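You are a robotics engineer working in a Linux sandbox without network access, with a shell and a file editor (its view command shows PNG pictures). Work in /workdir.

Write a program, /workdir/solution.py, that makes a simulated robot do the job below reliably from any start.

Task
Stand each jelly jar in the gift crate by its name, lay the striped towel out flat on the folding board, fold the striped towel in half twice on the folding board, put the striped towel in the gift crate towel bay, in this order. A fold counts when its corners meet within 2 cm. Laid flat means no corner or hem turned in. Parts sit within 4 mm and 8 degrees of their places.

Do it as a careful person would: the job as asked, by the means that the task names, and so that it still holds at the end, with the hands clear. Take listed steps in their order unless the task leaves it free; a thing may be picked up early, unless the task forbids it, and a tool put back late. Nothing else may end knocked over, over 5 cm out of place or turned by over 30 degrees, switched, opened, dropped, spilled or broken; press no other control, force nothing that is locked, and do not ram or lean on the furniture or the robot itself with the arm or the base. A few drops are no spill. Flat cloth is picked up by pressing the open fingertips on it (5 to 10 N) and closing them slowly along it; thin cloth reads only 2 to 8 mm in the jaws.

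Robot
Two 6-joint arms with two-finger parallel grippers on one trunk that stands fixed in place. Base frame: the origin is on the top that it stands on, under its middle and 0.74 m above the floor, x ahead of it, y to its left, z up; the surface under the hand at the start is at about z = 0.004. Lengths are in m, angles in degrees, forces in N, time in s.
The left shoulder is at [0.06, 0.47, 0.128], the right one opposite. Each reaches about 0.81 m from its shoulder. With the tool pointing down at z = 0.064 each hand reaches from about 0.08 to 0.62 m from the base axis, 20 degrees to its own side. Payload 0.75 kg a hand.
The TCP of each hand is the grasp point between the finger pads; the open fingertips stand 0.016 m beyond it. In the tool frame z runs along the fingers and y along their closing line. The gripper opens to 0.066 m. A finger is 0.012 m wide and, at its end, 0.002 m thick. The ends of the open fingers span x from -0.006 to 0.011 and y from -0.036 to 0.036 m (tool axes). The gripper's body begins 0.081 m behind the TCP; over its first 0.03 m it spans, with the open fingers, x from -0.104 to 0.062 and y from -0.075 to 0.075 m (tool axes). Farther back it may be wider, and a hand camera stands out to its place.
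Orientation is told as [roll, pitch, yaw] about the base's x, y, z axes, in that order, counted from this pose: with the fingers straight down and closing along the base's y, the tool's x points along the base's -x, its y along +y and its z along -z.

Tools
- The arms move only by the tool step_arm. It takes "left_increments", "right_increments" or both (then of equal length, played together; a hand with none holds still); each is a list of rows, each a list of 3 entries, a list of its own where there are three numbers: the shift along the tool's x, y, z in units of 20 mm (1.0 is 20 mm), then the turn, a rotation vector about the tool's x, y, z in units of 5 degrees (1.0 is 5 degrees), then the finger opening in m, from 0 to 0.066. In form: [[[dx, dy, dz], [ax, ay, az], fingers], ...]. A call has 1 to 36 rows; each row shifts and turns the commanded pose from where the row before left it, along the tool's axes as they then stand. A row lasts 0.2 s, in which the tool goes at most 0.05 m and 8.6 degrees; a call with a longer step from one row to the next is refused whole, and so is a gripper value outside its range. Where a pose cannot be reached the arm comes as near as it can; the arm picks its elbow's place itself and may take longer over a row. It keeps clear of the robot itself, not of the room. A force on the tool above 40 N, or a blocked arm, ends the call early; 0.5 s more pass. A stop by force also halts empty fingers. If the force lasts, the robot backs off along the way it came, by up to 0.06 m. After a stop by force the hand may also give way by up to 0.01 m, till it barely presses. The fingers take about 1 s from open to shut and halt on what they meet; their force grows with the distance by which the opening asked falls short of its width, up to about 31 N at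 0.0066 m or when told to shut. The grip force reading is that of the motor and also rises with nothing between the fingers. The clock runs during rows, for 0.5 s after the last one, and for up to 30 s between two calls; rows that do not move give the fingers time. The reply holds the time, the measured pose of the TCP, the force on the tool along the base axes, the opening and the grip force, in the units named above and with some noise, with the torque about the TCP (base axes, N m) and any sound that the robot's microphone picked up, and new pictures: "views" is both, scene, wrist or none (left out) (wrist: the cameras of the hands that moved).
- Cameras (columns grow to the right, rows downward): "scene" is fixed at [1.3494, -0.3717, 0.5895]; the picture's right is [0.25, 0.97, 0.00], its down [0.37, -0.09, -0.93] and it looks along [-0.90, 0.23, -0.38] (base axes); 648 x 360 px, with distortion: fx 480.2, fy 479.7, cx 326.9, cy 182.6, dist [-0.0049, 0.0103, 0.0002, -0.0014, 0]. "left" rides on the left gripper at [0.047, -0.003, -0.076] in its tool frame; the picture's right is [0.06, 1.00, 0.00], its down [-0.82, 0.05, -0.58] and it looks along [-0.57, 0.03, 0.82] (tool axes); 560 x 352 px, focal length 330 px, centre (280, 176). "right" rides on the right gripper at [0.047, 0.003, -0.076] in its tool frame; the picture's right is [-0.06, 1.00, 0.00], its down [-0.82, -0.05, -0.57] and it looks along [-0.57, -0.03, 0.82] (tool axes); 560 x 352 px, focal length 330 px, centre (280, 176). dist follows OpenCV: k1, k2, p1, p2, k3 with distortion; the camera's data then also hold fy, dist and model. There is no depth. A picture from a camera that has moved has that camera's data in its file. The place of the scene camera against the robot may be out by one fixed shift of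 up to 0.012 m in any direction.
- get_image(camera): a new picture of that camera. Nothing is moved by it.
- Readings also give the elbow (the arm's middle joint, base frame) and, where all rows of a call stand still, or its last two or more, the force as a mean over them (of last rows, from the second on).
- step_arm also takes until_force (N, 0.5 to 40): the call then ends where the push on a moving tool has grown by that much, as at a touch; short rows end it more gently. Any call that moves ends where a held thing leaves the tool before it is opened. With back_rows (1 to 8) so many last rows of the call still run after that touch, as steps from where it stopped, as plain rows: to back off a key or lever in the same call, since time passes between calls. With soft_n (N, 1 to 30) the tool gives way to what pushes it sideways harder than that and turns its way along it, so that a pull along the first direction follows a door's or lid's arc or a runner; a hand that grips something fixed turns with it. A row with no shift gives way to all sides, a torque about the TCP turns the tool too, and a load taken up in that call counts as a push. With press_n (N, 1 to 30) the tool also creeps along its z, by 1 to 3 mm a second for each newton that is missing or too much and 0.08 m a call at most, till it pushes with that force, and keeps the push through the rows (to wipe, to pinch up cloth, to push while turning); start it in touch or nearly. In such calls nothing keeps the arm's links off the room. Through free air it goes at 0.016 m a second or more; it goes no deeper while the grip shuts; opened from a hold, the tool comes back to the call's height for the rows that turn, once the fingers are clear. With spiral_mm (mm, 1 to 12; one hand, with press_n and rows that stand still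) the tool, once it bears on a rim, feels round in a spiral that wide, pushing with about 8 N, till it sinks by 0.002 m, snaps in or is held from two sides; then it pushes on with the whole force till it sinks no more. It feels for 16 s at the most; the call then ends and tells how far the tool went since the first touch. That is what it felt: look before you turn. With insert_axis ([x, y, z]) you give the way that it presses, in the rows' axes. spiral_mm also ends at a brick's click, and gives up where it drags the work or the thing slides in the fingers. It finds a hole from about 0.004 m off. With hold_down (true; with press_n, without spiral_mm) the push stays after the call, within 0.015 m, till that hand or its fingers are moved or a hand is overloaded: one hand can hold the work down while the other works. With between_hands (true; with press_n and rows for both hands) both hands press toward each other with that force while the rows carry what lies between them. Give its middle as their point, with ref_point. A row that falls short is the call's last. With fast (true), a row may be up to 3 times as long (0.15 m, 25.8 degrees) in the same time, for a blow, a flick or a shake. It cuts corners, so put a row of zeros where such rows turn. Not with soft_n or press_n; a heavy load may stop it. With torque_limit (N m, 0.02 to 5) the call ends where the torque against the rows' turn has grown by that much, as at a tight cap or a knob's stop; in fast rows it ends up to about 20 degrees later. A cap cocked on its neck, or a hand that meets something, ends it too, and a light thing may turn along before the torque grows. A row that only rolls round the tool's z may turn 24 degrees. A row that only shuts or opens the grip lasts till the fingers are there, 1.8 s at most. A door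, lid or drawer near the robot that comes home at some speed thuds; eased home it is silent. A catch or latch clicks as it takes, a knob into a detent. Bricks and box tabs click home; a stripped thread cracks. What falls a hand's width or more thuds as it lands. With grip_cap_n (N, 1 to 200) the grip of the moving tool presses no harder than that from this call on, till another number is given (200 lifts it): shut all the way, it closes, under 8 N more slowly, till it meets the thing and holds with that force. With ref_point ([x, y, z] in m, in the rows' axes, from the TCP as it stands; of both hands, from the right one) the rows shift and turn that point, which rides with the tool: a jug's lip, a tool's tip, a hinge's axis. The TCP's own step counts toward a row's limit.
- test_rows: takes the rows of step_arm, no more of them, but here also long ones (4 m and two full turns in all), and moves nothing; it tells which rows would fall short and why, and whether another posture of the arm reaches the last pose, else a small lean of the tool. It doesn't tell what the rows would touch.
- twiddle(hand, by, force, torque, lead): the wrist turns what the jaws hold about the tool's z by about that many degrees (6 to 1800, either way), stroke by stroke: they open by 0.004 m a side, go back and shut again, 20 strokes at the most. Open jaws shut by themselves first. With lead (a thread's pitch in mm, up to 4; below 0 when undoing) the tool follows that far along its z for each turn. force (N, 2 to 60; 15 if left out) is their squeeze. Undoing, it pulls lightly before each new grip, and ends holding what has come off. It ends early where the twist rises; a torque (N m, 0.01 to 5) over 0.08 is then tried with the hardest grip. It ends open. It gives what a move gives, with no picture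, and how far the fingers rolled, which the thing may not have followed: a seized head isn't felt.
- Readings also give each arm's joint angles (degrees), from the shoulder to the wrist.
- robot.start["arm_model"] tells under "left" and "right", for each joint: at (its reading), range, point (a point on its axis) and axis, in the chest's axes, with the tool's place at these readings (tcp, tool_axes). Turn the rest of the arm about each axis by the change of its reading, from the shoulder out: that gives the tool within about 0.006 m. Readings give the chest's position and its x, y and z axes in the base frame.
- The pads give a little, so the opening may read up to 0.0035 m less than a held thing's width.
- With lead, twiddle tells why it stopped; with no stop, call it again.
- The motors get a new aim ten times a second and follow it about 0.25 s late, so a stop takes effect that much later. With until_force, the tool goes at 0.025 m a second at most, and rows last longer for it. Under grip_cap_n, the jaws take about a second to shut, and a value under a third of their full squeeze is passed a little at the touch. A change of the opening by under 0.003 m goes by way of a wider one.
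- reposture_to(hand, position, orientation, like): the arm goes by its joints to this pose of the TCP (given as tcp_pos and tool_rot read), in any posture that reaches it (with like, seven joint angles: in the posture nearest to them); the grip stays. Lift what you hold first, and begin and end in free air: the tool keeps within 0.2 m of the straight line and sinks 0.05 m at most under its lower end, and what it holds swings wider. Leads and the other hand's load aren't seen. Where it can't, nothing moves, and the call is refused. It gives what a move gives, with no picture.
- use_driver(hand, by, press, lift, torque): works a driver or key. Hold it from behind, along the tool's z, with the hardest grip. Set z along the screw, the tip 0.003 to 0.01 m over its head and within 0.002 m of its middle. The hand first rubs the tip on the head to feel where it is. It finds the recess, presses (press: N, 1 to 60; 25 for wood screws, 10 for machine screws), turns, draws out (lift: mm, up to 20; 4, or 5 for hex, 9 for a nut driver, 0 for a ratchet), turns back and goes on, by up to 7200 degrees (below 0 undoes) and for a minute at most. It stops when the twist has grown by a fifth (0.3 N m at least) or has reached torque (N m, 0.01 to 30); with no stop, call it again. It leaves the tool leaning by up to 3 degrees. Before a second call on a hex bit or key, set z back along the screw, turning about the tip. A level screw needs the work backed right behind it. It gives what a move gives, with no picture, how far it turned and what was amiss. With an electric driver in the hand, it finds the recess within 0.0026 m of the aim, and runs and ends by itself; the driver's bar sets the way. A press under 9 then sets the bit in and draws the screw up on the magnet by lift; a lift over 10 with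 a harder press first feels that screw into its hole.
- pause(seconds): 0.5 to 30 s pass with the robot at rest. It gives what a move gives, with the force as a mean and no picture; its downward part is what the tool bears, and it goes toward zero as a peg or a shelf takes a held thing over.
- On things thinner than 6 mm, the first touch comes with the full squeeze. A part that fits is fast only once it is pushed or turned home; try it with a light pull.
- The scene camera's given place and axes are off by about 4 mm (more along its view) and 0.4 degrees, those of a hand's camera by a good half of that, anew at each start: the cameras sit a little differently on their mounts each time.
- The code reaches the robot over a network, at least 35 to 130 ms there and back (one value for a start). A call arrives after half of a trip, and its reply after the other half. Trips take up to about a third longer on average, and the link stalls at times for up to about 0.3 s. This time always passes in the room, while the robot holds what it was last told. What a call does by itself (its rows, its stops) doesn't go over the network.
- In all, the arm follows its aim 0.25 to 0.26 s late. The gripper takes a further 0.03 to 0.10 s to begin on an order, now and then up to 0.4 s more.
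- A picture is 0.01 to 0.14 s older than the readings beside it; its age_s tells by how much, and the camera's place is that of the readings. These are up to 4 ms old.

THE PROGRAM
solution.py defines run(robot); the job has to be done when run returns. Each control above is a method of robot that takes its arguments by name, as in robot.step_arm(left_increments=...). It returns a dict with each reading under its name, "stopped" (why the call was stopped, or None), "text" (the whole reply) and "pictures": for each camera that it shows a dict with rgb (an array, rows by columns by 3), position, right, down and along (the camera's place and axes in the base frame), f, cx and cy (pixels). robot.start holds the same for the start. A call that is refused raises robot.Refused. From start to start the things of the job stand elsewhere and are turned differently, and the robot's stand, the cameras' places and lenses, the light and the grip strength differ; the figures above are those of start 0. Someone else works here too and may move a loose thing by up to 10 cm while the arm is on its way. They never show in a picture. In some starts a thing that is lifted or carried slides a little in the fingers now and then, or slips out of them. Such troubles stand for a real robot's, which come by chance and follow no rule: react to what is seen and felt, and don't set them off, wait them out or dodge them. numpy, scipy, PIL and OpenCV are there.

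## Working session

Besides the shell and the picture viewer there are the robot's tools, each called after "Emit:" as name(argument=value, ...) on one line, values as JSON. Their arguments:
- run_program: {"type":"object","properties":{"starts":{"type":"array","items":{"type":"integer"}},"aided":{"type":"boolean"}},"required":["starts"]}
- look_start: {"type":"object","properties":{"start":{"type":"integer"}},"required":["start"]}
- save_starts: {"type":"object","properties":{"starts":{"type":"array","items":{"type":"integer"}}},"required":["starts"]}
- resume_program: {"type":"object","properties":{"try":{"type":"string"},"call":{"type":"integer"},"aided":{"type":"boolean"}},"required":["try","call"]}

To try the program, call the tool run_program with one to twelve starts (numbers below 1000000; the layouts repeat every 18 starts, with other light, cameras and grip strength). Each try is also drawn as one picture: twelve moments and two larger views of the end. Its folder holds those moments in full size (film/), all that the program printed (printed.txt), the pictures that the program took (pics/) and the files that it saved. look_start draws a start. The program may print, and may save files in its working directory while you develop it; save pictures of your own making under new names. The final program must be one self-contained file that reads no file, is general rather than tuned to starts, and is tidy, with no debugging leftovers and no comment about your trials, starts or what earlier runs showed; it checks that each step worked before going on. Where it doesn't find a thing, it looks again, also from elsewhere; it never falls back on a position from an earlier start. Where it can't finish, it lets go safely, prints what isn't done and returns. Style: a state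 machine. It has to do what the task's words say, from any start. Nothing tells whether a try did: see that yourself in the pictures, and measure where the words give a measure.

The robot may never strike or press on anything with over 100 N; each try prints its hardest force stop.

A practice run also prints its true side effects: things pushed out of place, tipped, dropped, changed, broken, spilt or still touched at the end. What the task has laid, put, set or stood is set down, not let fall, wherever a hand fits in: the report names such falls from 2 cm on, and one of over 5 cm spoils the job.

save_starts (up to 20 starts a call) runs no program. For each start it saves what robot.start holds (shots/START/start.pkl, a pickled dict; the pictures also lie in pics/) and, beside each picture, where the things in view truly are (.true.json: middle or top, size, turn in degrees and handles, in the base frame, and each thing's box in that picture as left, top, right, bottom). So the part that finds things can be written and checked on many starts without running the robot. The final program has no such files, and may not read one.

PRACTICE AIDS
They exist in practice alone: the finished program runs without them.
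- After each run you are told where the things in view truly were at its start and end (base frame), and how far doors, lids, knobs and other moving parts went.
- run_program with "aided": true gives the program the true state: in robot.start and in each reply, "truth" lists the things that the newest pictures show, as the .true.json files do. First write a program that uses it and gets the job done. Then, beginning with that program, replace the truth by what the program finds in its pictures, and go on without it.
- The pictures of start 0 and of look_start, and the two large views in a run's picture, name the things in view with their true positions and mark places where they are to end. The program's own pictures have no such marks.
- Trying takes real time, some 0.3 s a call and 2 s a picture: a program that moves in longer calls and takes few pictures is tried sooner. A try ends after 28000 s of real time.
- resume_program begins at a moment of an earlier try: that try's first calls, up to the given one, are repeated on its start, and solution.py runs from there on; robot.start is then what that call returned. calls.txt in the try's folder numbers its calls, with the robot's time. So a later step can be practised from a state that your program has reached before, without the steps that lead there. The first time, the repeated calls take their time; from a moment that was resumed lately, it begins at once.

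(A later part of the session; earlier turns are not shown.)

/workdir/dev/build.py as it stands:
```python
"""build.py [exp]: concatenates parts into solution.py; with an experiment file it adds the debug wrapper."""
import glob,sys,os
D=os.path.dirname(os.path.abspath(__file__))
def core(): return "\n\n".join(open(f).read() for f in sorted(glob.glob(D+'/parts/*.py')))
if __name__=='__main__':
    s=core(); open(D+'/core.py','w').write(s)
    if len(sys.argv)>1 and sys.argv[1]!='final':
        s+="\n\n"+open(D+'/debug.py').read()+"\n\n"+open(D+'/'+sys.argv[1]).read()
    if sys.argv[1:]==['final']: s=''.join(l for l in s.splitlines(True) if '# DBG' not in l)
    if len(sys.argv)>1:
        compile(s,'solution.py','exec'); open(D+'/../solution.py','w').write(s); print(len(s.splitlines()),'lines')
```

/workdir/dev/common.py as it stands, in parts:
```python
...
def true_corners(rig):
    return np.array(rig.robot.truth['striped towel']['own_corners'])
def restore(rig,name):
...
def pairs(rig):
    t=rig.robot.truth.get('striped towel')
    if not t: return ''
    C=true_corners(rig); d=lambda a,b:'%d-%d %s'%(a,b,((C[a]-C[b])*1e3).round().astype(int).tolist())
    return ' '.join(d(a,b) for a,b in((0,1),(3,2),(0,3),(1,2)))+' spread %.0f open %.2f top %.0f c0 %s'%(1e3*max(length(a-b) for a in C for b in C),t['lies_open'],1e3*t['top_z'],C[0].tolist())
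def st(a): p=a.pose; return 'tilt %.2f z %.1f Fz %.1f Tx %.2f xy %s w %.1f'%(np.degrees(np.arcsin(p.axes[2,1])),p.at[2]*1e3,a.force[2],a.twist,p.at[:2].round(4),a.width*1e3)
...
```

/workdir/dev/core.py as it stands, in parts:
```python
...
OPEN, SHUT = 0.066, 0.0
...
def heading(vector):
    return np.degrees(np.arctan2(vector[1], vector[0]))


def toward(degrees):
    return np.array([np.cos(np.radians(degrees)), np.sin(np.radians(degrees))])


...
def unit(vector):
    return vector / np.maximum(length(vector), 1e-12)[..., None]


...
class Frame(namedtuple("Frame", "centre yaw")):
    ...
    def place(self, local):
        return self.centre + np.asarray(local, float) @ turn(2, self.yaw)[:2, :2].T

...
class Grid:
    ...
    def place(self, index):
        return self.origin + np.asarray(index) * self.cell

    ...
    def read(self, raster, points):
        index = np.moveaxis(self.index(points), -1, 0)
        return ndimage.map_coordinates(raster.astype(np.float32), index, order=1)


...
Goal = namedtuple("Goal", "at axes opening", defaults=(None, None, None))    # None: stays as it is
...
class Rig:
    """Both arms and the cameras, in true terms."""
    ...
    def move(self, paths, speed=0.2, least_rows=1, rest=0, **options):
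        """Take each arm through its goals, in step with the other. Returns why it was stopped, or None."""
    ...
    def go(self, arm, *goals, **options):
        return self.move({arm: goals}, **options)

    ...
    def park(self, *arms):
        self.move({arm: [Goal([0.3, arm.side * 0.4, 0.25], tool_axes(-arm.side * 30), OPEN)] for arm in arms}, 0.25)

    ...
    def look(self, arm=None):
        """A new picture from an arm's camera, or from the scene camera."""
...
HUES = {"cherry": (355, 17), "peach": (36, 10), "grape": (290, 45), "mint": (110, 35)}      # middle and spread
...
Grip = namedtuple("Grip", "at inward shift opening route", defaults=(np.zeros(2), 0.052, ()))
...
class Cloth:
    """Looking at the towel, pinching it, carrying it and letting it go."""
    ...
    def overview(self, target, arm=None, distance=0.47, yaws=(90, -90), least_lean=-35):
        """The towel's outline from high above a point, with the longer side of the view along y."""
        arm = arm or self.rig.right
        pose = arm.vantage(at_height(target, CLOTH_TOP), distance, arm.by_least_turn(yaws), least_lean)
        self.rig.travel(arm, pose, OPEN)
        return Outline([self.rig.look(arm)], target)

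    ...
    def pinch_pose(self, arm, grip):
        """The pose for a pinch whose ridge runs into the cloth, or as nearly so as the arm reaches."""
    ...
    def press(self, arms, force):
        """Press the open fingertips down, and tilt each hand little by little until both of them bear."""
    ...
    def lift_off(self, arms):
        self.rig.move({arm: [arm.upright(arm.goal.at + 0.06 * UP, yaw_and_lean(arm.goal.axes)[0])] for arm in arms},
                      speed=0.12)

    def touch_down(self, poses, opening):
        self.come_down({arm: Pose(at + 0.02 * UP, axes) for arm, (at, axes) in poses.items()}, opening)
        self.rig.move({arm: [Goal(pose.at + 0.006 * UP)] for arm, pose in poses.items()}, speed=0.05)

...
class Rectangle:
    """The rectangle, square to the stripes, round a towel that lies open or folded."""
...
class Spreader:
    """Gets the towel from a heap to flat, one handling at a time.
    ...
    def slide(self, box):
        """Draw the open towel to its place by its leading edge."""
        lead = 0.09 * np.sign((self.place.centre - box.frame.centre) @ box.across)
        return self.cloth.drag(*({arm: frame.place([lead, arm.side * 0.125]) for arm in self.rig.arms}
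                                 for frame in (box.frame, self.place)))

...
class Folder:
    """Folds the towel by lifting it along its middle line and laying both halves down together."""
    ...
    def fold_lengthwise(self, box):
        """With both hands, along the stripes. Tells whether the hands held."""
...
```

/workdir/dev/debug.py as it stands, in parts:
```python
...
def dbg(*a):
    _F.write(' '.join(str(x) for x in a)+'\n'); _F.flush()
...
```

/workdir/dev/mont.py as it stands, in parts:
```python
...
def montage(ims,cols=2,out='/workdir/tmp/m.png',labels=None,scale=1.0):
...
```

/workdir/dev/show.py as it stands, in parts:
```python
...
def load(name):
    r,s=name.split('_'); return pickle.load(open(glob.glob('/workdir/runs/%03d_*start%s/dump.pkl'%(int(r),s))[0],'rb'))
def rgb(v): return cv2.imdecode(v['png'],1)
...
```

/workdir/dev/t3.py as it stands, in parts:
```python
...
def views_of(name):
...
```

```bash
cd /workdir; sed -n '215,226p' runs/018_*/calls.txt | cut -c1-200; cat dev/show.py dev/zv.py dev/ov.py; grep -n 'PRESSED\|WIDTHS\|UP \|DOWN\|LOOSE\|IRONED\|RESULT' runs/020_start6/dbg.txt | tail -22 | cut -c1-260
```

```text
215 401.1 s step_arm
216 401.1 s get_image
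217 402.7 s step_arm
218 402.8 s get_image
219 404.9 s step_arm
220 405.0 s get_image
221 407.8 s step_arm
222 413.7 s step_arm
223 413.8 s get_image
224 417.5 s step_arm
225 418.2 s step_arm
226 419.0 s step_arm
"""show.py run_start [pics a-b or list] [cols] [scale] [cam]"""
import sys,glob,pickle,cv2,numpy as np
from mont import montage
def load(name):
    r,s=name.split('_'); return pickle.load(open(glob.glob('/workdir/runs/%03d_*start%s/dump.pkl'%(int(r),s))[0],'rb'))
def rgb(v): return cv2.imdecode(v['png'],1)
if __name__=='__main__':
    ims=[];lab=[]
    for name in sys.argv[1].split(','):
        V=load(name)['views']; idx=[]
        for p in (sys.argv[2] if len(sys.argv)>2 else '7:').split(','):
            if ':' in p: a,b=p.split(':'); idx+=list(range(len(V)))[slice(int(a) if a else None,int(b) if b else None)]
            elif p.lstrip('-').isdigit(): idx+=[int(p)%len(V)] if int(p)<len(V) else []
            else: idx+=[i for i,v in enumerate(V) if p in v['where']]
        for i in idx:
            if len(sys.argv)>5 and V[i]['cam'] not in sys.argv[5]: continue
            ims.append(rgb(V[i])[...,::-1]); lab.append('%s p%d t%.0f %s %s'%(name,i,V[i]['t'],V[i]['cam'][0],V[i]['where'].split('<')[0]))
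    montage(ims,int(sys.argv[3]) if len(sys.argv)>3 else 4,labels=lab,scale=float(sys.argv[4]) if len(sys.argv)>4 else 0.55)
"""zv.py run s:p,s:p cols cell half: rectified overviews with true corners"""
from t3 import *
ims=[];lab=[]; cell=float(sys.argv[4]); cache={}
for sp in sys.argv[2].split(','):
    s,p=sp.split(':'); V=cache.setdefault(s,None) or views_of('%s_%s'%(sys.argv[1],s)); cache[s]=V; w=V[int(p)]
    t=w.rec['truth'].get('striped towel'); C=np.array(t['own_corners']); g=Grid((C.max(0)+C.min(0))/2,eval(sys.argv[5]) if len(sys.argv)>5 else (0.15,0.2),cell)
    im=np.uint8(w.from_above(g,0.006))[...,::-1].copy()
    for c in C:
        q=tuple(int(x) for x in g.index(w.on_level(w.project(c),0.006))[::-1]); cv2.circle(im,q,4,(0,0,255),1); cv2.putText(im,'%.0f'%(c[2]*1e3),q,0,0.45,(0,0,255),1)
    ims.append(im); lab.append('%s open %.2f top %.0f'%(sp,t['lies_open'],1e3*t['top_z']))
montage(ims,int(sys.argv[3]),labels=lab)
"""ov.py run starts [where] [cols] [scale] [half]: outlines of the views whose caller matches"""
from t3 import *
import core
run=sys.argv[1]; where=sys.argv[3] if len(sys.argv)>3 else 'overview'; cols=int(sys.argv[4]) if len(sys.argv)>4 else 8; sc=float(sys.argv[5]) if len(sys.argv)>5 else 0.4
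half=float(sys.argv[6]) if len(sys.argv)>6 else 0.25
ims=[];lab=[]
for s in sys.argv[2].split(','):
    k=0
    for i,w in enumerate(views_of('%s_%s'%(run,s))):
        if any(x in w.rec['where'] for x in where.split(',')) and w.arm:
            t=w.rec['truth'].get('striped towel'); C=np.array(t['own_corners']) if t else []
            c=w.on_level([[280,176 if half>0.15 else 110]],0.006)[0]
            o=Outline([w],c,(half*0.85,half)); ims.append(drawn(o,C)); lab.append('%s p%d t%d'%(s,i,w.rec['t'])); k+=1
    while len(sys.argv[2].split(','))>1 and k%cols: ims.append(ims[-1]*0); lab.append(''); k+=1
montage(ims,cols,labels=lab,scale=sc)
46:PRESSED tilt 0.15 z 6.1 Fz 6.8 Tx -0.01 xy [ 0.2261 -0.0544] w 52.2
61:PRESSED tilt 0.24 z 6.2 Fz 7.2 Tx 0.09 xy [ 0.2292 -0.0593] w 51.8
86:PRESSED tilt -0.70 z 5.6 Fz 15.5 Tx 0.00 xy [ 0.3521 -0.3127] w 51.5
111:PRESSED tilt 2.24 z 5.1 Fz 10.5 Tx 0.26 xy [ 0.2307 -0.3606] w 51.8
130:PRESSED tilt -0.12 z 5.8 Fz 7.9 Tx -0.21 xy [ 0.2581 -0.0326] w 52.2
154:PRESSED tilt -0.50 z 5.6 Fz 7.4 Tx -0.04 xy [ 0.2784 -0.2833] w 49.7
182:PRESSED tilt 0.17 z 7.1 Fz 10.8 Tx 0.03 xy [ 0.2867 -0.0605] w 51.8 tilt 0.10 z 5.8 Fz 3.6 Tx 0.24 xy [ 0.2262 -0.3489] w 51.8
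210:RESULT flat 0-1 [249, 2, -7] 3-2 [255, 11, 0] 0-3 [5, -348, 0] 1-2 [11, -339, 7] spread 427 open 0.95 top 29 c0 [0.372, -0.361, 0.005] | size [0.2494 0.3471] gaps [0.002 0.005 0.007 0.007] yaw 1.3 [ 0.2462 -0.1912]
217:PRESSED tilt -0.23 z 5.9 Fz 8.7 Tx -0.00 xy [ 0.2443 -0.0622] w 60.1 tilt 0.05 z 5.3 Fz 7.2 Tx 0.19 xy [ 0.2484 -0.3269] w 60.1
220:WIDTHS [0.0025, 0.0022]
226:UP 0-1 [0, -12, 40] 3-2 [3, -17, -9] 0-3 [-15, -347, 16] 1-2 [-12, -352, -33] spread 364 open 0.16 top 157 c0 [0.147, -0.369, 0.062]
230:DOWN 0-1 [46, -4, -7] 3-2 [21, -12, 1] 0-3 [35, -347, -1] 1-2 [10, -355, 7] spread 363 open 0.51 top 29 c0 [0.245, -0.366, 0.005]
237:LOOSE 0-1 [46, -5, -5] 3-2 [21, -12, 1] 0-3 [38, -348, -1] 1-2 [13, -355, 5] spread 365 open 0.53 top 39 c0 [0.247, -0.368, 0.005]
241:IRONED 0-1 [42, -3, -6] 3-2 [22, -11, 1] 0-3 [39, -348, -1] 1-2 [19, -356, 6] spread 364 open 0.55 top 21 c0 [0.248, -0.368, 0.005]
246:RESULT fold1 0-1 [42, -3, -5] 3-2 [22, -11, 1] 0-3 [39, -348, -1] 1-2 [19, -356, 5] spread 364 open 0.55 top 21 c0 [0.248, -0.368, 0.005] | size [0.1447 0.3546] gaps [0.01  0.005 0.016 0.008] yaw 3.3 [ 0.2608 -0.1862]
252:PRESSED tilt -0.27 z 5.7 Fz 6.6 Tx -0.25 xy [ 0.2604 -0.1851] w 60.1
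255:WIDTHS 0.0022
260:UP 0-1 [25, -24, -14] 3-2 [17, 106, -13] 0-3 [23, -133, 0] 1-2 [15, -3, 1] spread 135 open 0.13 top 201 c0 [0.256, -0.299, 0.005]
264:DOWN 0-1 [45, -56, 0] 3-2 [25, 72, 0] 0-3 [41, -136, 1] 1-2 [21, -8, 1] spread 142 open 0.29 top 39 c0 [0.27, -0.27, 0.006]
271:LOOSE 0-1 [46, -55, 1] 3-2 [25, 71, 0] 0-3 [42, -135, 1] 1-2 [21, -9, 0] spread 141 open 0.30 top 39 c0 [0.271, -0.27, 0.006]
275:IRONED 0-1 [45, -55, 1] 3-2 [25, 71, 0] 0-3 [41, -135, 2] 1-2 [21, -9, 1] spread 141 open 0.30 top 39 c0 [0.27, -0.27, 0.007]
279:RESULT fold2 0-1 [46, -55, 1] 3-2 [25, 71, 0] 0-3 [42, -135, 1] 1-2 [21, -9, 0] spread 141 open 0.30 top 39 c0 [0.271, -0.27, 0.006] | size [0.184  0.2161] gaps [0.091 0.077 0.196 0.045] yaw -24.5 [ 0.2416 -0.14  ]
```

```bash
cd /workdir/dev; cat > e9.py <<'EOF'
exec(open('/workdir/dev/common.py').read())
@harness
def run(robot):
    rig=Rig(robot); board=restore(rig,'18_16'); L,R=rig.arms; cloth=Cloth(rig,board)
    for force,opening,off in ((7,0.06,0),(14,0.06,0),(22,0.06,0),(4,0.06,0),(14,0.045,0),(7,0.06,0.025),(14,0.06,0.025)):
        rig.look(); C0=true_corners(rig); dbg('START',pairs(rig))
        a,b=(C0[0]+C0[1])[:2]/2,(C0[2]+C0[3])[:2]/2; along=unit(a-b)*np.sign((a-b)[1]); across=toward(heading(along)-90)
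        spot=(a+b)/2+(0.0635+off)*across
        pose=cloth.pinch_pose(R,Grip(spot,across))
        cloth.touch_down({R:pose},opening); cloth.press([R],force); dbg('PRESSED',st(R))
        rig.move({R:[Goal(R.goal.at,None,SHUT)]},least_rows=8,rest=2,press_n=force)
        rig.look(R); rig.look(); C=true_corners(rig)
        dbg('RES',force,opening,off,st(R),'drawn',((C-C0)[:,:2]@along*1e3).round(),'top',robot.truth['striped towel']['top_z'])
        rig.go(R,Goal(opening=opening),least_rows=8,rest=1,press_n=force)
        rig.look(R); cloth.lift_off([R]); rig.look(); C=true_corners(rig)
        dbg('UNDONE',((C-C0)[:,:2]@along*1e3).round(),'top',robot.truth['striped towel']['top_z'])
EOF
python build.py e9.py; grep -n 'PIC\|pairs\|0-1' ../runs/018_start16/dbg.txt | cut -c1-220 | tail -22
```

```text
1500 lines
34:#28 t398 PIC3 scene lay_fold<mid1<run [[0.418, -0.332, 0.042], [0.435, -0.325, 0.036], [0.446, 0.026, 0.022], [0.425, 0.016, 0.01]] 0.11 0.144
36:#30 t401 PIC4 right lay_fold<mid1<run [[0.352, -0.331, 0.005], [0.362, -0.321, 0.005], [0.379, 0.034, 0.014], [0.391, 0.02, 0.008]] 0.47 0.025
38:#32 t403 PIC5 right lay_fold<mid1<run [[0.355, -0.332, 0.005], [0.365, -0.322, 0.005], [0.381, 0.031, 0.013], [0.392, 0.017, 0.008]] 0.49 0.026
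40:#34 t405 PIC6 right lay_fold<mid1<run [[0.355, -0.332, 0.005], [0.364, -0.322, 0.005], [0.381, 0.031, 0.013], [0.392, 0.017, 0.008]] 0.5 0.028
43:#37 t414 PIC7 right overview<see<run [[0.355, -0.332, 0.005], [0.364, -0.322, 0.005], [0.381, 0.031, 0.013], [0.392, 0.017, 0.008]] 0.5 0.028
44:fold1 pairs 0-1 0.013 2-3 0.018 | 0-3 0.351 1-2 0.353 open 0.50 top 0.028 [[0.355, -0.332, 0.005], [0.364, -0.322, 0.005], [0.381, 0.031, 0.013], [0.392, 0.017, 0.008]]
56:#48 t434 PIC8 scene lay_fold<mid2<run [[0.424, -0.162, 0.005], [0.475, 0.015, 0.019], [0.454, 0.019, 0.019], [0.371, -0.061, 0.005]] 0.16 0.195
58:#50 t438 PIC9 right lay_fold<mid2<run [[0.421, -0.156, 0.01], [0.41, 0.019, 0.005], [0.407, -0.002, 0.005], [0.323, -0.065, 0.006]] 0.28 0.064
60:#52 t439 PIC10 right lay_fold<mid2<run [[0.421, -0.156, 0.01], [0.411, 0.023, 0.005], [0.408, -0.001, 0.005], [0.323, -0.065, 0.006]] 0.28 0.069
62:#54 t442 PIC11 right lay_fold<mid2<run [[0.421, -0.156, 0.01], [0.411, 0.023, 0.005], [0.408, -0.001, 0.005], [0.323, -0.065, 0.006]] 0.28 0.069
64:#56 t448 PIC12 right overview<see<run [[0.421, -0.156, 0.01], [0.411, 0.023, 0.005], [0.408, -0.001, 0.005], [0.323, -0.065, 0.006]] 0.28 0.069
65:fold2 pairs 0-1 0.179 2-3 0.106 | 0-3 0.134 1-2 0.024 open 0.28 top 0.069 [[0.421, -0.156, 0.01], [0.411, 0.023, 0.005], [0.408, -0.001, 0.005], [0.323, -0.065, 0.006]]
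75:#65 t464 PIC13 left stow3<run<run [[0.395, -0.172, 0.005], [0.386, 0.001, 0.005], [0.387, -0.011, 0.005], [0.308, -0.069, 0.007]] 0.24 0.05
77:#67 t467 PIC14 scene stow3<run<run [[0.337, -0.158, 0.048], [0.348, -0.043, 0.048], [0.336, -0.041, 0.044], [0.31, -0.102, 0.04]] 0.14 0.208
78:#68 t467 PIC15 left stow3<run<run [[0.337, -0.153, 0.047], [0.345, -0.045, 0.048], [0.333, -0.042, 0.044], [0.305, -0.101, 0.04]] 0.14 0.208
80:#70 t474 PIC16 scene stow3<run<run [[0.417, 0.106, 0.007], [0.372, 0.258, 0.008], [0.39, 0.261, 0.007], [0.357, 0.193, 0.013]] 0.23 0.05
81:#71 t474 PIC17 left stow3<run<run [[0.417, 0.106, 0.007], [0.372, 0.258, 0.008], [0.39, 0.261, 0.007], [0.357, 0.193, 0.013]] 0.23 0.05
83:#73 t476 PIC18 left stow3<run<run [[0.423, 0.099, 0.007], [0.374, 0.266, 0.008], [0.391, 0.272, 0.007], [0.366, 0.192, 0.012]] 0.25 0.041
85:#75 t478 PIC19 left stow3<run<run [[0.423, 0.099, 0.007], [0.374, 0.266, 0.008], [0.391, 0.272, 0.007], [0.366, 0.192, 0.012]] 0.26 0.046
87:#77 t480 PIC20 left overview<stow3<run [[0.423, 0.099, 0.007], [0.374, 0.266, 0.008], [0.391, 0.272, 0.007], [0.366, 0.192, 0.012]] 0.26 0.046
94:#83 t488 PIC21 right drag<stow3<run [[0.463, 0.1, 0.007], [0.404, 0.267, 0.009], [0.422, 0.276, 0.008], [0.399, 0.192, 0.007]] 0.28 0.048
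97:#86 t493 PIC22 left overview<stow3<run [[0.463, 0.1, 0.007], [0.404, 0.267, 0.009], [0.422, 0.276, 0.008], [0.399, 0.192, 0.012]] 0.28 0.046
```

```bash
cd /workdir/dev; cat > e9.py <<'EOF'
exec(open('/workdir/dev/common.py').read())
def trial(cloth,grips,force,opening,axis):
    rig=cloth.rig; arms=list(grips); rig.look(); C0=true_corners(rig); top=lambda:rig.robot.truth['striped towel']['top_z']
    cloth.touch_down({a:cloth.pinch_pose(a,g) for a,g in grips.items()},opening); cloth.press(arms,force); dbg('PRESSED',*map(st,arms))
    rig.move({a:[Goal(a.goal.at,None,SHUT)] for a in arms},least_rows=8,rest=2,press_n=force)
    for a in arms: rig.look(a)
    rig.look(); C=true_corners(rig)
    dbg('RES',force,opening,*map(st,arms),'drawn',((C-C0)[:,:2]@axis*1e3).round(),'top',top())
    rig.move({a:[Goal(opening=opening)] for a in arms},least_rows=8,rest=1,press_n=force)
    cloth.lift_off(arms); rig.look(); C=true_corners(rig)
    dbg('UNDONE',((C-C0)[:,:2]@axis*1e3).round(),'top',top())
def note(rig,name,o):
    b=Rectangle(o); dbg('RESULT',name,pairs(rig),'| size',b.size,'gaps',b.gaps.round(3),'yaw %.1f'%b.frame.yaw,b.frame.centre); return b
@harness
def run(robot):
    rig=Rig(robot); board=restore(rig,'12_16'); L,R=rig.arms; cloth=Cloth(rig,board); F=Folder(cloth); S=Spreader(cloth)
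    rig.park(L); box=note(rig,'first',cloth.overview(board.centre)); S.slide(box); rig.park(L)
    box=note(rig,'flat',cloth.overview(board.centre))
    for force,opening in((7,0.06),(16,0.06),(16,0.052)):
        trial(cloth,{a:Grip(box.frame.place([0,a.side*0.135]),-a.side*box.along) for a in rig.arms},force,opening,box.across)
    rig.park(L); box=note(rig,'flat',cloth.overview(board.centre))
    cloth.PINCH_FORCE=14
    F.fold_lengthwise(box); rig.park(L)
    box=note(rig,'fold1',cloth.overview(board.place([-0.03,0.01])))
    for force,opening,off in ((7,0.06,0),(14,0.06,0),(22,0.06,0),(4,0.06,0),(14,0.045,0),(14,0.06,0.025)):
        trial(cloth,{R:Grip(box.frame.place([off,0]),box.across)},force,opening,box.along)
EOF
python build.py e9.py
```

```text
1510 lines
```

Emit:
resume_program(try="012_start16", call=186, aided=true)

```text
start 16: the program ran to its end; ended at 616 s after 183 calls; force stops 0; side effects: none; picture: runs/021_start16/film.png
truly, at the start (base frame, m): cherry jelly jar middle [0.069, 0.186, 0.032], turned 132.0 degrees; peach jelly jar middle [0.082, -0.059, 0.032], turned -18.0 degrees; grape jelly jar middle [0.032, 0.338, 0.032], turned -109.0 degrees; mint jelly jar middle [0.151, 0.23, 0.032], turned 87.0 degrees; striped towel middle [0.327, -0.432, 0.019], its own corners [[0.222, -0.465, 0.012], [0.274, -0.431, 0.001], [0.376, -0.351, 0.001], [0.318, -0.467, 0.03]], 22% lying open; folding board top [0.31, -0.145, 0.004], turned 90.0 degrees; gift crate towel bay top [0.345, 0.192, 0.006], turned 90.0 degrees; gift crate middle [0.345, 0.24, 0.021], turned 90.0 degrees
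truly, at the end (base frame, m): cherry jelly jar middle [0.069, 0.186, 0.032], turned 132.0 degrees; peach jelly jar middle [0.082, -0.059, 0.032], turned -18.0 degrees; grape jelly jar middle [0.032, 0.338, 0.032], turned -109.0 degrees; mint jelly jar middle [0.151, 0.23, 0.032], turned 87.0 degrees; striped towel middle [0.302, -0.141, 0.008], its own corners [[0.224, -0.302, 0.005], [0.269, -0.324, 0.009], [0.255, 0.032, 0.005], [0.252, 0.033, 0.01]], 52% lying open; folding board top [0.31, -0.145, 0.004], turned 90.0 degrees; gift crate towel bay top [0.345, 0.192, 0.006], turned 90.0 degrees; gift crate middle [0.345, 0.24, 0.021], turned 90.0 degrees
```

```bash
cd /workdir; grep 'PRESSED\|RES\|UNDONE\|WIDTHS\|UP \|DOWN\|LOOSE\|IRONED\|real\|Error' runs/021_start16/dbg.txt | cut -c1-260
```

```text
RESULT first 0-1 [-240, 4, 0] 3-2 [-246, -4, -1] 0-3 [5, -347, 0] 1-2 [-1, -355, -1] spread 428 open 0.96 top 18 c0 [0.217, -0.297, 0.005] | size [0.2411 0.3555] gaps [0.005 0.001 0.005 0.006] yaw 0.3 [ 0.332  -0.1187]
RESULT flat 0-1 [-242, 7, 0] 3-2 [-249, 2, 2] 0-3 [0, -350, -3] 1-2 [-7, -355, -1] spread 431 open 0.99 top 17 c0 [0.196, -0.31, 0.005] | size [0.2479 0.3543] gaps [0.008 0.002 0.004 0.002] yaw -0.7 [ 0.3141 -0.1333]
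PRESSED tilt -0.05 z 6.2 Fz 8.5 Tx 0.12 xy [ 0.3181 -0.0003] w 59.9 tilt -0.36 z 4.1 Fz 5.9 Tx 0.00 xy [ 0.3172 -0.265 ] w 59.6
RES 7 0.06 tilt -0.07 z 6.2 Fz 10.1 Tx 0.12 xy [ 0.3204 -0.0015] w 7.8 tilt -0.35 z 4.4 Fz 9.7 Tx 0.07 xy [ 0.318  -0.2637] w 2.2 drawn [ 17. -27. -24.  30.] top 0.031
UNDONE [ -6. -10.   0.  14.] top 0.016
PRESSED tilt -0.31 z 6.2 Fz 17.6 Tx -0.29 xy [ 0.3196 -0.0073] w 59.9 tilt 0.64 z 4.1 Fz 17.2 Tx 0.65 xy [ 0.3149 -0.2657] w 59.2
RES 16 0.06 tilt 0.05 z 6.3 Fz 19.4 Tx 0.17 xy [ 0.325  -0.0096] w 5.2 tilt 0.36 z 4.0 Fz 19.4 Tx -0.09 xy [ 0.3181 -0.263 ] w 4.8 drawn [ 37. -20. -23.  33.] top 0.046
UNDONE [13.  4.  9.  8.] top 0.02
PRESSED tilt -0.23 z 6.1 Fz 18.0 Tx -0.01 xy [ 0.3189 -0.0079] w 51.4 tilt 0.06 z 4.1 Fz 17.5 Tx 0.10 xy [ 0.3182 -0.2642] w 52.2
RES 16 0.052 tilt -0.06 z 6.2 Fz 18.0 Tx 0.10 xy [ 0.3238 -0.0094] w 6.3 tilt -0.13 z 4.2 Fz 19.7 Tx -0.08 xy [ 0.3211 -0.2613] w 8.1 drawn [ 33. -18. -15.  28.] top 0.028
UNDONE [14.  1.  5.  3.] top 0.019
RESULT flat 0-1 [-216, 15, 0] 3-2 [-238, 5, -1] 0-3 [-4, -344, -1] 1-2 [-26, -354, -2] spread 417 open 0.91 top 19 c0 [0.217, -0.305, 0.005] | size [0.2339 0.3548] gaps [0.015 0.006 0.004 0.009] yaw -2.8 [ 0.3267 -0.1324]
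PRESSED tilt -0.30 z 6.0 Fz 15.4 Tx -0.29 xy [ 0.3366 -0.0058] w 59.9 tilt 0.07 z 4.1 Fz 16.2 Tx 0.14 xy [ 0.3286 -0.2618] w 60.3
WIDTHS [0.0022, 0.0019]
UP 0-1 [5, 7, -30] 3-2 [-22, 8, 3] 0-3 [-10, -350, -13] 1-2 [-37, -349, 20] spread 358 open 0.11 top 171 c0 [0.186, -0.301, 0.032]
DOWN 0-1 [-33, 10, -2] 3-2 [-3, 1, 6] 0-3 [-33, -347, -6] 1-2 [-3, -356, 2] spread 357 open 0.46 top 48 c0 [0.225, -0.302, 0.005]
LOOSE 0-1 [-33, 11, -2] 3-2 [-2, 1, 6] 0-3 [-33, -346, -6] 1-2 [-2, -356, 2] spread 357 open 0.53 top 25 c0 [0.225, -0.301, 0.005]
IRONED 0-1 [-33, 11, -2] 3-2 [-2, 1, 6] 0-3 [-33, -346, -6] 1-2 [-2, -356, 2] spread 357 open 0.53 top 24 c0 [0.225, -0.301, 0.005]
RESULT fold1 0-1 [-33, 11, -2] 3-2 [-2, 1, 6] 0-3 [-33, -346, -6] 1-2 [-2, -356, 2] spread 357 open 0.53 top 24 c0 [0.225, -0.301, 0.005] | size [0.1457 0.3569] gaps [0.011 0.006 0.022 0.011] yaw -4.6 [ 0.3032 -0.1304]
PRESSED tilt 0.62 z 4.3 Fz 6.7 Tx 0.03 xy [ 0.3032 -0.1288] w 59.6
RES 7 0.06 tilt 0.22 z 3.8 Fz 10.8 Tx -0.02 xy [ 0.3035 -0.1285] w 1.9 drawn [ 22.  14.  -5. -16.] top 0.035
UNDONE [ -6. -16. -18. -20.] top 0.024
PRESSED tilt -0.36 z 3.9 Fz 16.5 Tx -0.01 xy [ 0.3083 -0.1264] w 59.6
RES 14 0.06 tilt -0.66 z 4.0 Fz 15.5 Tx -0.12 xy [ 0.31   -0.1268] w 7.4 drawn [ 23.  24. -19. -17.] top 0.028
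UNDONE [-2. -0. -1.  2.] top 0.026
PRESSED tilt -0.24 z 3.9 Fz 25.5 Tx -0.08 xy [ 0.3114 -0.122 ] w 59.9
RES 22 0.06 tilt -0.13 z 4.1 Fz 23.4 Tx -0.02 xy [ 0.3164 -0.1212] w 3.0 drawn [ 32.  31. -12. -10.] top 0.032
UNDONE [6. 8. 5. 6.] top 0.023
PRESSED tilt 1.44 z 5.0 Fz 4.2 Tx 0.01 xy [ 0.3076 -0.1236] w 59.9
RES 4 0.06 tilt 1.54 z 4.5 Fz 7.2 Tx 0.11 xy [ 0.3075 -0.1222] w 3.0 drawn [ 26.  24.  -9. -11.] top 0.041
UNDONE [-3. -4. -3. -4.] top 0.023
PRESSED tilt -0.68 z 4.1 Fz 16.1 Tx -0.41 xy [ 0.3062 -0.128 ] w 44.8
RES 14 0.045 tilt -0.27 z 4.0 Fz 16.5 Tx 0.08 xy [ 0.3069 -0.1255] w 8.5 drawn [ 21.  19. -11. -12.] top 0.027
UNDONE [5. 3. 2. 1.] top 0.025
PRESSED tilt -0.22 z 4.0 Fz 16.4 Tx -0.04 xy [ 0.334  -0.1266] w 59.2
RES 14 0.06 tilt -0.32 z 4.1 Fz 15.9 Tx -0.08 xy [ 0.3352 -0.1252] w 8.1 drawn [ 15.  18. -12. -12.] top 0.029
UNDONE [-1. -1.  3.  3.] top 0.021
real time 675
```

```bash
cd /workdir/dev; python show.py 21_16 'trial' 4 0.62 'left,right'; grep -n 'trial' ../runs/021_start16/dbg.txt | grep -v PIC | head -8 | cut -c1-330
```

```text
17:#15 t376 come_down<touch_down<trial  L26 [0.3089, -0.0098, 0.036] [3.7, 0.4, -95.5] F[0.6, -0.6, 3.6] w0.0599 R26 [0.3096, -0.2725, 0.0384] [0.5, 1.0, 91.2] F[0.8, 1.8, 3.5] w0.0603 
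20:#18 t378 touch_down<trial<run  L2 [0.3157, -0.0074, 0.0309] [4.1, -0.1, -95.4] F[-0.1, -0.4, 3.1] w0.0599 R2 [0.32, -0.2673, 0.0304] [-1.0, 0.0, 91.2] F[0.9, 1.6, 3.9] w0.0603 
21:#19 t380 press<trial<run {'press_n': 7} L5 [0.3168, -0.0083, 0.0224] [4.1, -0.5, -95.4] F[-0.4, -1.4, 11.0] w0.0603 R5 [0.3213, -0.2666, 0.0215] [-1.3, -0.4, 91.0] F[-2.0, -0.9, 19.0] w0.0599 
22:#20 t382 press<trial<run {'press_n': 7} L3 [0.3169, -0.0082, 0.0223] [3.8, -0.7, -95.5] F[-2.5, 2.6, 8.5] w0.0599 R3 [0.32, -0.2676, 0.0211] [-0.6, -0.1, 90.9] F[-4.1, -2.9, 5.9] w0.0596 
24:#21 t388 trial<run<run {'press_n': 7} L10 [0.3192, -0.0093, 0.0223] [3.8, -1.2, -95.3] F[1.3, -5.1, 10.1] w0.0078 R10 [0.3208, -0.2664, 0.0213] [-0.6, -0.5, 90.9] F[-4.7, -0.9, 9.7] w0.0022 
29:#25 t391 trial<run<run {'press_n': 7} L9 [0.3259, -0.0066, 0.0224] [4.2, -1.2, -94.8] F[-1.0, 3.5, 7.5] w0.0599 R9 [0.324, -0.2678, 0.0216] [-1.0, -0.6, 90.7] F[-0.5, -2.7, 9.7] w0.0592 
30:#26 t392 lift_off<trial<run  L3 [0.3223, -0.0019, 0.0589] [2.3, 2.6, -94.6] F[-1.3, 3.3, -3.6] w0.0603 R3 [0.3165, -0.2721, 0.0676] [1.7, 2.0, 90.8] F[0.7, -1.3, -6.0] w0.0596 
34:#29 t394 come_down<touch_down<trial  L3 [0.3113, -0.0045, 0.033] [3.0, 1.1, -95.6] F[0.7, -0.7, 2.6] w0.0603 R3 [0.3127, -0.272, 0.0387] [0.7, 1.1, 91.1] F[1.5, 0.6, 3.5] w0.0596 
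```

View /workdir/tmp/m.png

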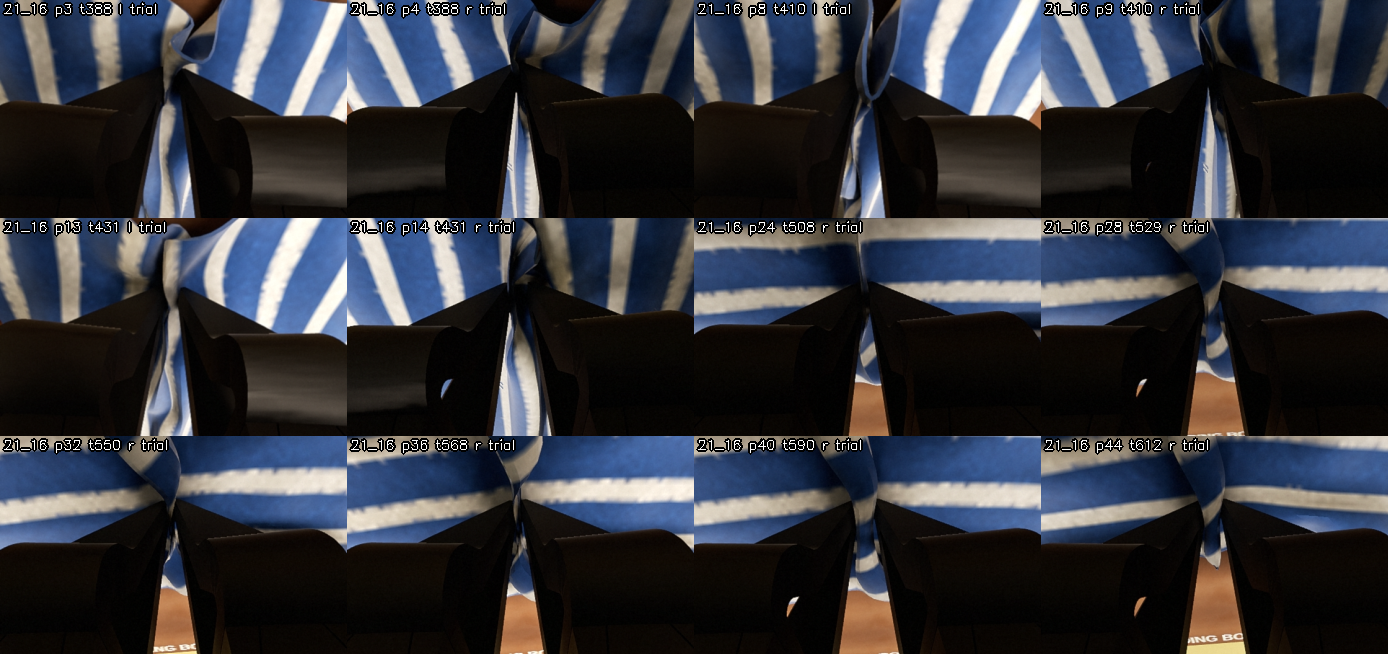

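```bash
cd /workdir/dev; cat t3.py j2.py mont.py; cat fake.py | head -70; cat t7.py; ls
```

```text
import sys,glob,pickle,types
from core import *
from show import load,rgb
from mont import montage
def views_of(name):
    D=load(name); st=D['start']; arms={n:Arm(n,st) for n in('left','right')}; V=[]
    for v in D['views']:
        w=View.__new__(View); w.__dict__.update(v['view']); w.told=Pose(*w.told); w.rgb=rgb(v); w.arm=arms.get(v['cam']); w.rec=v; V.append(w)
    for a in arms.values():
        m=[w for w in V if w.arm is a][:3]
        f=glob.glob('/workdir/runs/%03d_*start%s/state.pkl'%(int(name.split('_')[0]),name.split('_')[1]))
        if f: a.fingers=pickle.load(open(f[0],'rb'))['fingers'][a.name]
        elif len(m)==3: a.fingers=finger_mask(m)
    return V
def drawn(o,pts=()):
    im=np.uint8(o.rgb[...,::-1]).copy()
    cs,_=cv2.findContours(np.uint8(o.mask),cv2.RETR_EXTERNAL,cv2.CHAIN_APPROX_NONE); cv2.drawContours(im,cs,-1,(0,255,0),1)
    px=lambda p:tuple(int(round(x)) for x in o.grid.index(p)[::-1])
    for t in o.tips():
        cv2.line(im,px(t.at),px(t.at+0.025*t.inward),(0,0,255),2); cv2.line(im,px(t.at),px(t.at+0.03*t.long_edge),(0,255,255),2); cv2.putText(im,'%d'%t.flaw,px(t.at-0.02*t.inward),0,0.7,(255,0,255),2)
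    for p in pts: cv2.circle(im,px(np.asarray(p)),5,(0,255,255),2)
    return im
if __name__=='__main__':
    ims=[]
    import time
    for n in '8_2 8_4 8_8 8_14 8_17'.split():
        for w in views_of(n):
            if 'peek' in w.rec['where'] and len(ims)<24:
                t=w.rec['truth'].get('striped towel'); C=np.array(t['own_corners']); t0=time.time()
                o=Outline([w],w.on_level([[280,176]],0.006)[0],0.2); ims.append(drawn(o,C)); dt=time.time()-t0
    print(dt); montage(ims,6,scale=0.65)
from t3 import *
from j0 import views005
import time,collections
V=[(str(s),v,v.truth) for s in(1,2,3,24) for v in views005(s) if v.name=='left']
for s in (0,3,5,6,7,9,12): V+=[('9_%d'%s,w,w.rec['truth']) for w in views_of('9_%d'%s)[:7] if w.arm]
R=collections.defaultdict(list)
for name,v,T in V:
    for f in HUES:
        t0=time.time(); l=find_lid(v,f,np.array([0.15,0.2,0.064]),0.35); t=T.get(f+' jelly jar'); d1=time.time()-t0
        if l: R[f,bool(t and length(l.at[:2]-t['centre'][:2])<0.035)].append('%.2f/%.2f'%l.support)
    t0=time.time(); sc,c=find_crate(v,np.array([0.33,0.3]),0.15); t=T.get('gift crate'); dt=time.time()-t0
    if sc>0.2: R['crate',bool(t and length(c.centre-t['centre'][:2])<0.03 and abs(c.yaw)<12)].append('%.2f'%sc)
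for k in sorted(R): print(k,' '.join(sorted(R[k])[::-1][:14]))
print(d1,dt)
import cv2,glob,sys,numpy as np,os
def montage(ims,cols=2,out='/workdir/tmp/m.png',labels=None,scale=1.0):
    h=max(i.shape[0] for i in ims); w=max(i.shape[1] for i in ims)
    L=[]
    for k,i in enumerate(ims):
        c=np.zeros((h,w,3),np.uint8); c[:i.shape[0],:i.shape[1]]=i if i.ndim==3 else i[...,None]
        if scale!=1: c=cv2.resize(c,None,fx=scale,fy=scale,interpolation=cv2.INTER_AREA if scale<1 else cv2.INTER_CUBIC)
        if labels: cv2.putText(c,labels[k],(3,13),0,0.45,(0,0,0),3); cv2.putText(c,labels[k],(3,13),0,0.45,(255,255,255),1)
        L.append(c)
    while len(L)%cols: L.append(L[0]*0)
    cv2.imwrite(out,np.vstack([np.hstack(L[i:i+cols]) for i in range(0,len(L),cols)]))
if __name__=='__main__':
    run=glob.glob('/workdir/runs/%s*'%sys.argv[1])[0]
    pat=sys.argv[2] if len(sys.argv)>2 else ''
    a=int(sys.argv[3]) if len(sys.argv)>3 else 1; b=int(sys.argv[4]) if len(sys.argv)>4 else 99999
    cols=int(sys.argv[5]) if len(sys.argv)>5 else 3; sc=float(sys.argv[6]) if len(sys.argv)>6 else 0.7
    fs=[f for f in sorted(glob.glob(run+'/pics/*.png')) if pat in os.path.basename(f) and a<=int(os.path.basename(f).split('_')[0])<=b]
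    montage([cv2.imread(f) for f in fs],cols,labels=[os.path.basename(f)[:-4] for f in fs],scale=sc); print(len(fs))
"""A kinematic stand-in for the robot, to catch coding errors and reach problems before a run."""
import pickle,copy,numpy as np
from scipy.spatial.transform import Rotation
class Refused(Exception): pass
class Fake:
    Refused=Refused
    def __init__(s,core,start=2):
        s.c=core; s.start=pickle.load(open('/workdir/shots/%d/start.pkl'%start,'rb')); s.r=dict(s.start); s.arms={n:core.Arm(n,s.start) for n in('left','right')}
        s.p={n:[a.reading.at-0.016*a.reading.axes[:,2],a.reading.axes] for n,a in s.arms.items()}; s.t=0; s.verbose=False
    def step_arm(s,left_increments=None,right_increments=None,**k):
        for n,rows in(('left',left_increments),('right',right_increments)):
            if not rows: continue
            assert len(rows)<=36; at,ax=s.p[n]; a=s.arms[n]
            for i,(d,r,o) in enumerate(rows):
                assert np.linalg.norm(d)*0.02<=0.05 and np.linalg.norm(r)*5<=8.6,(n,d,r)
                at=at+ax@np.array(d)*0.02; ax=ax@s.c.spin(np.array(r)*5)
                P=s.c.Pose(at+0.016*ax[:,2],ax); j=a.inverse(P)
                if not((j>a.limits[:,0])&(j<a.limits[:,1])).all() or j[2]<20 or abs(j-s.r.get('_j'+n,j)).max()>25: print('!!',n,'row',i,P.at.round(3),j.round())
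                s.r['_j'+n]=j
            s.p[n]=[at,ax]
            s.r[n+'_tcp_pos']=at; s.r[n+'_tool_rot']=Rotation.from_matrix(ax@s.c.FINGERS_DOWN).as_euler('xyz',degrees=True); s.r[n+'_joint angles']=np.insert(j,2,0); s.r[n+'_grip_width']=max(o,getattr(s,'shut',0.002))
            if s.verbose: print(n,len(rows),P.at.round(3),np.round(s.c.yaw_and_lean(ax)[0]),round(s.c.length(s.c.yaw_and_lean(ax)[1])),j.round())
        s.t+=0.5+0.2*len(left_increments or right_increments); s.r['time']=s.t; s.r['stopped']=None
        return dict(s.r)
    def get_image(s,camera): return dict(s.r,pictures=s.start['pictures'])
import core,sys,types; from core import *; from fake import Fake
core.dbg=lambda *a:None; core.st=core.pairs=lambda r:''
def Box(c,size,yaw=0.):
    b=Rectangle.__new__(Rectangle); b.frame=Frame(np.array(c),yaw); b.size=np.array(size); b.across,b.along=toward(yaw),toward(yaw+90); return b
for c in[(0.31,-0.145),(0.31,-0.195),(0.26,-0.195),(0.31,-0.045)]:
  for sense,lean in((1,0),(-1,30)):
    f=Fake(core); rig=Rig(f); L,R=rig.arms; board=Frame(np.array(c),0.); cloth=Cloth(rig,board); f.verbose='v' in sys.argv
    for a in rig.arms: a.fingers=np.zeros((352,560),bool)
    rig.park(L,R); F=Folder(cloth); F.SENSE,F.LEAN=sense,lean; S=Spreader(cloth); c=np.array(c); out=[]
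    cloth.facing={L:0,R:0}; 
    for a in rig.arms: a.opening=SHUT
    out.append(S.lay_flat(sense)); out.append(S.slide(Box(c+[0.06*sense,0.01],TOWEL)))
    t=f.t; out.append(F.fold_lengthwise(Box(c+[0,0.008],TOWEL))); rig.park(L); out.append(round(f.t-t)); t=f.t
    out.append(F.fold_across(Box([0.29 if sense>0 else 0.24,c[1]+0.008],[0.127,0.354]))); rig.park(R); out.append(round(f.t-t)); t=f.t
    out.append(F.stow(Box([0.25,min(c[1]+0.15,0.02)+0.03-0.088],[0.127,0.177]),Frame(c+[0.035,0.385],0.))); out.append(round(f.t-t))
    for h in(0.26,0.39):
        R.opening=SHUT; rig.go(R,Goal(*R.upright([0.29,-0.42,0.455],90),SHUT)); rig.park(L); cloth.facing={L:0,R:0}; S.hand_over(h)
    L.opening=SHUT; S.open_diagonal()
    print(c,sense,out)
__pycache__
build.py
cal0.py
cal1.py
cal2.py
cal3.py
col0.py
common.py
core.py
debug.py
e1.py
e2.py
e3.py
e4.py
e5.py
e6.py
e7.py
e8.py
e9.py
fake.py
fr0.py
gs.py
hv.py
j0.py
j1.py
j2.py
kin0.py
lib0.py
mont.py
ms.py
ms2.py
ov.py
parts
parts_old1
ps.py
show.py
t0.py
t1.py
t2.py
t3.py
t4.py
t5.py
t6.py
t7.py
x.py
zv.py
```

```bash
cd /workdir/dev; python build.py; cat > j3.py <<'EOF'
from t3 import *
import collections
S=(0,1,2,3,4,5,6,7,9,10,14,16)
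ALL={s:views_of('12_%d'%s) for s in S}
if __name__=='__main__':
    ims=[];lab=[]
    for s in (0,6,9):
        V=[w for w in ALL[s] if w.rec['where'].startswith('jars') and w.arm][:5]
        for w in V: ims.append(w.rgb[...,::-1]); lab.append(str(s))
    montage(ims,5,labels=lab,scale=0.5)
    import json
    for s in range(18):
        T={t['name']:t for t in json.load(open(glob.glob('/workdir/shots/%d/pics/*scene*.true.json'%s)[0]))}
        print(s,*['%s %s'%(f[0],np.round(T[f+' jelly jar']['centre'][:2],2).tolist() if f+' jelly jar' in T else None) for f in HUES],T['gift crate']['centre'][:2])
EOF
python j3.py
```

```text
Traceback (most recent call last):
  File "/workdir/dev/j3.py", line 13, in <module>
    T={t['name']:t for t in json.load(open(glob.glob('/workdir/shots/%d/pics/*scene*.true.json'%s)[0]))}
       ~^^^^^^^^
TypeError: string indices must be integers, not 'str'
```

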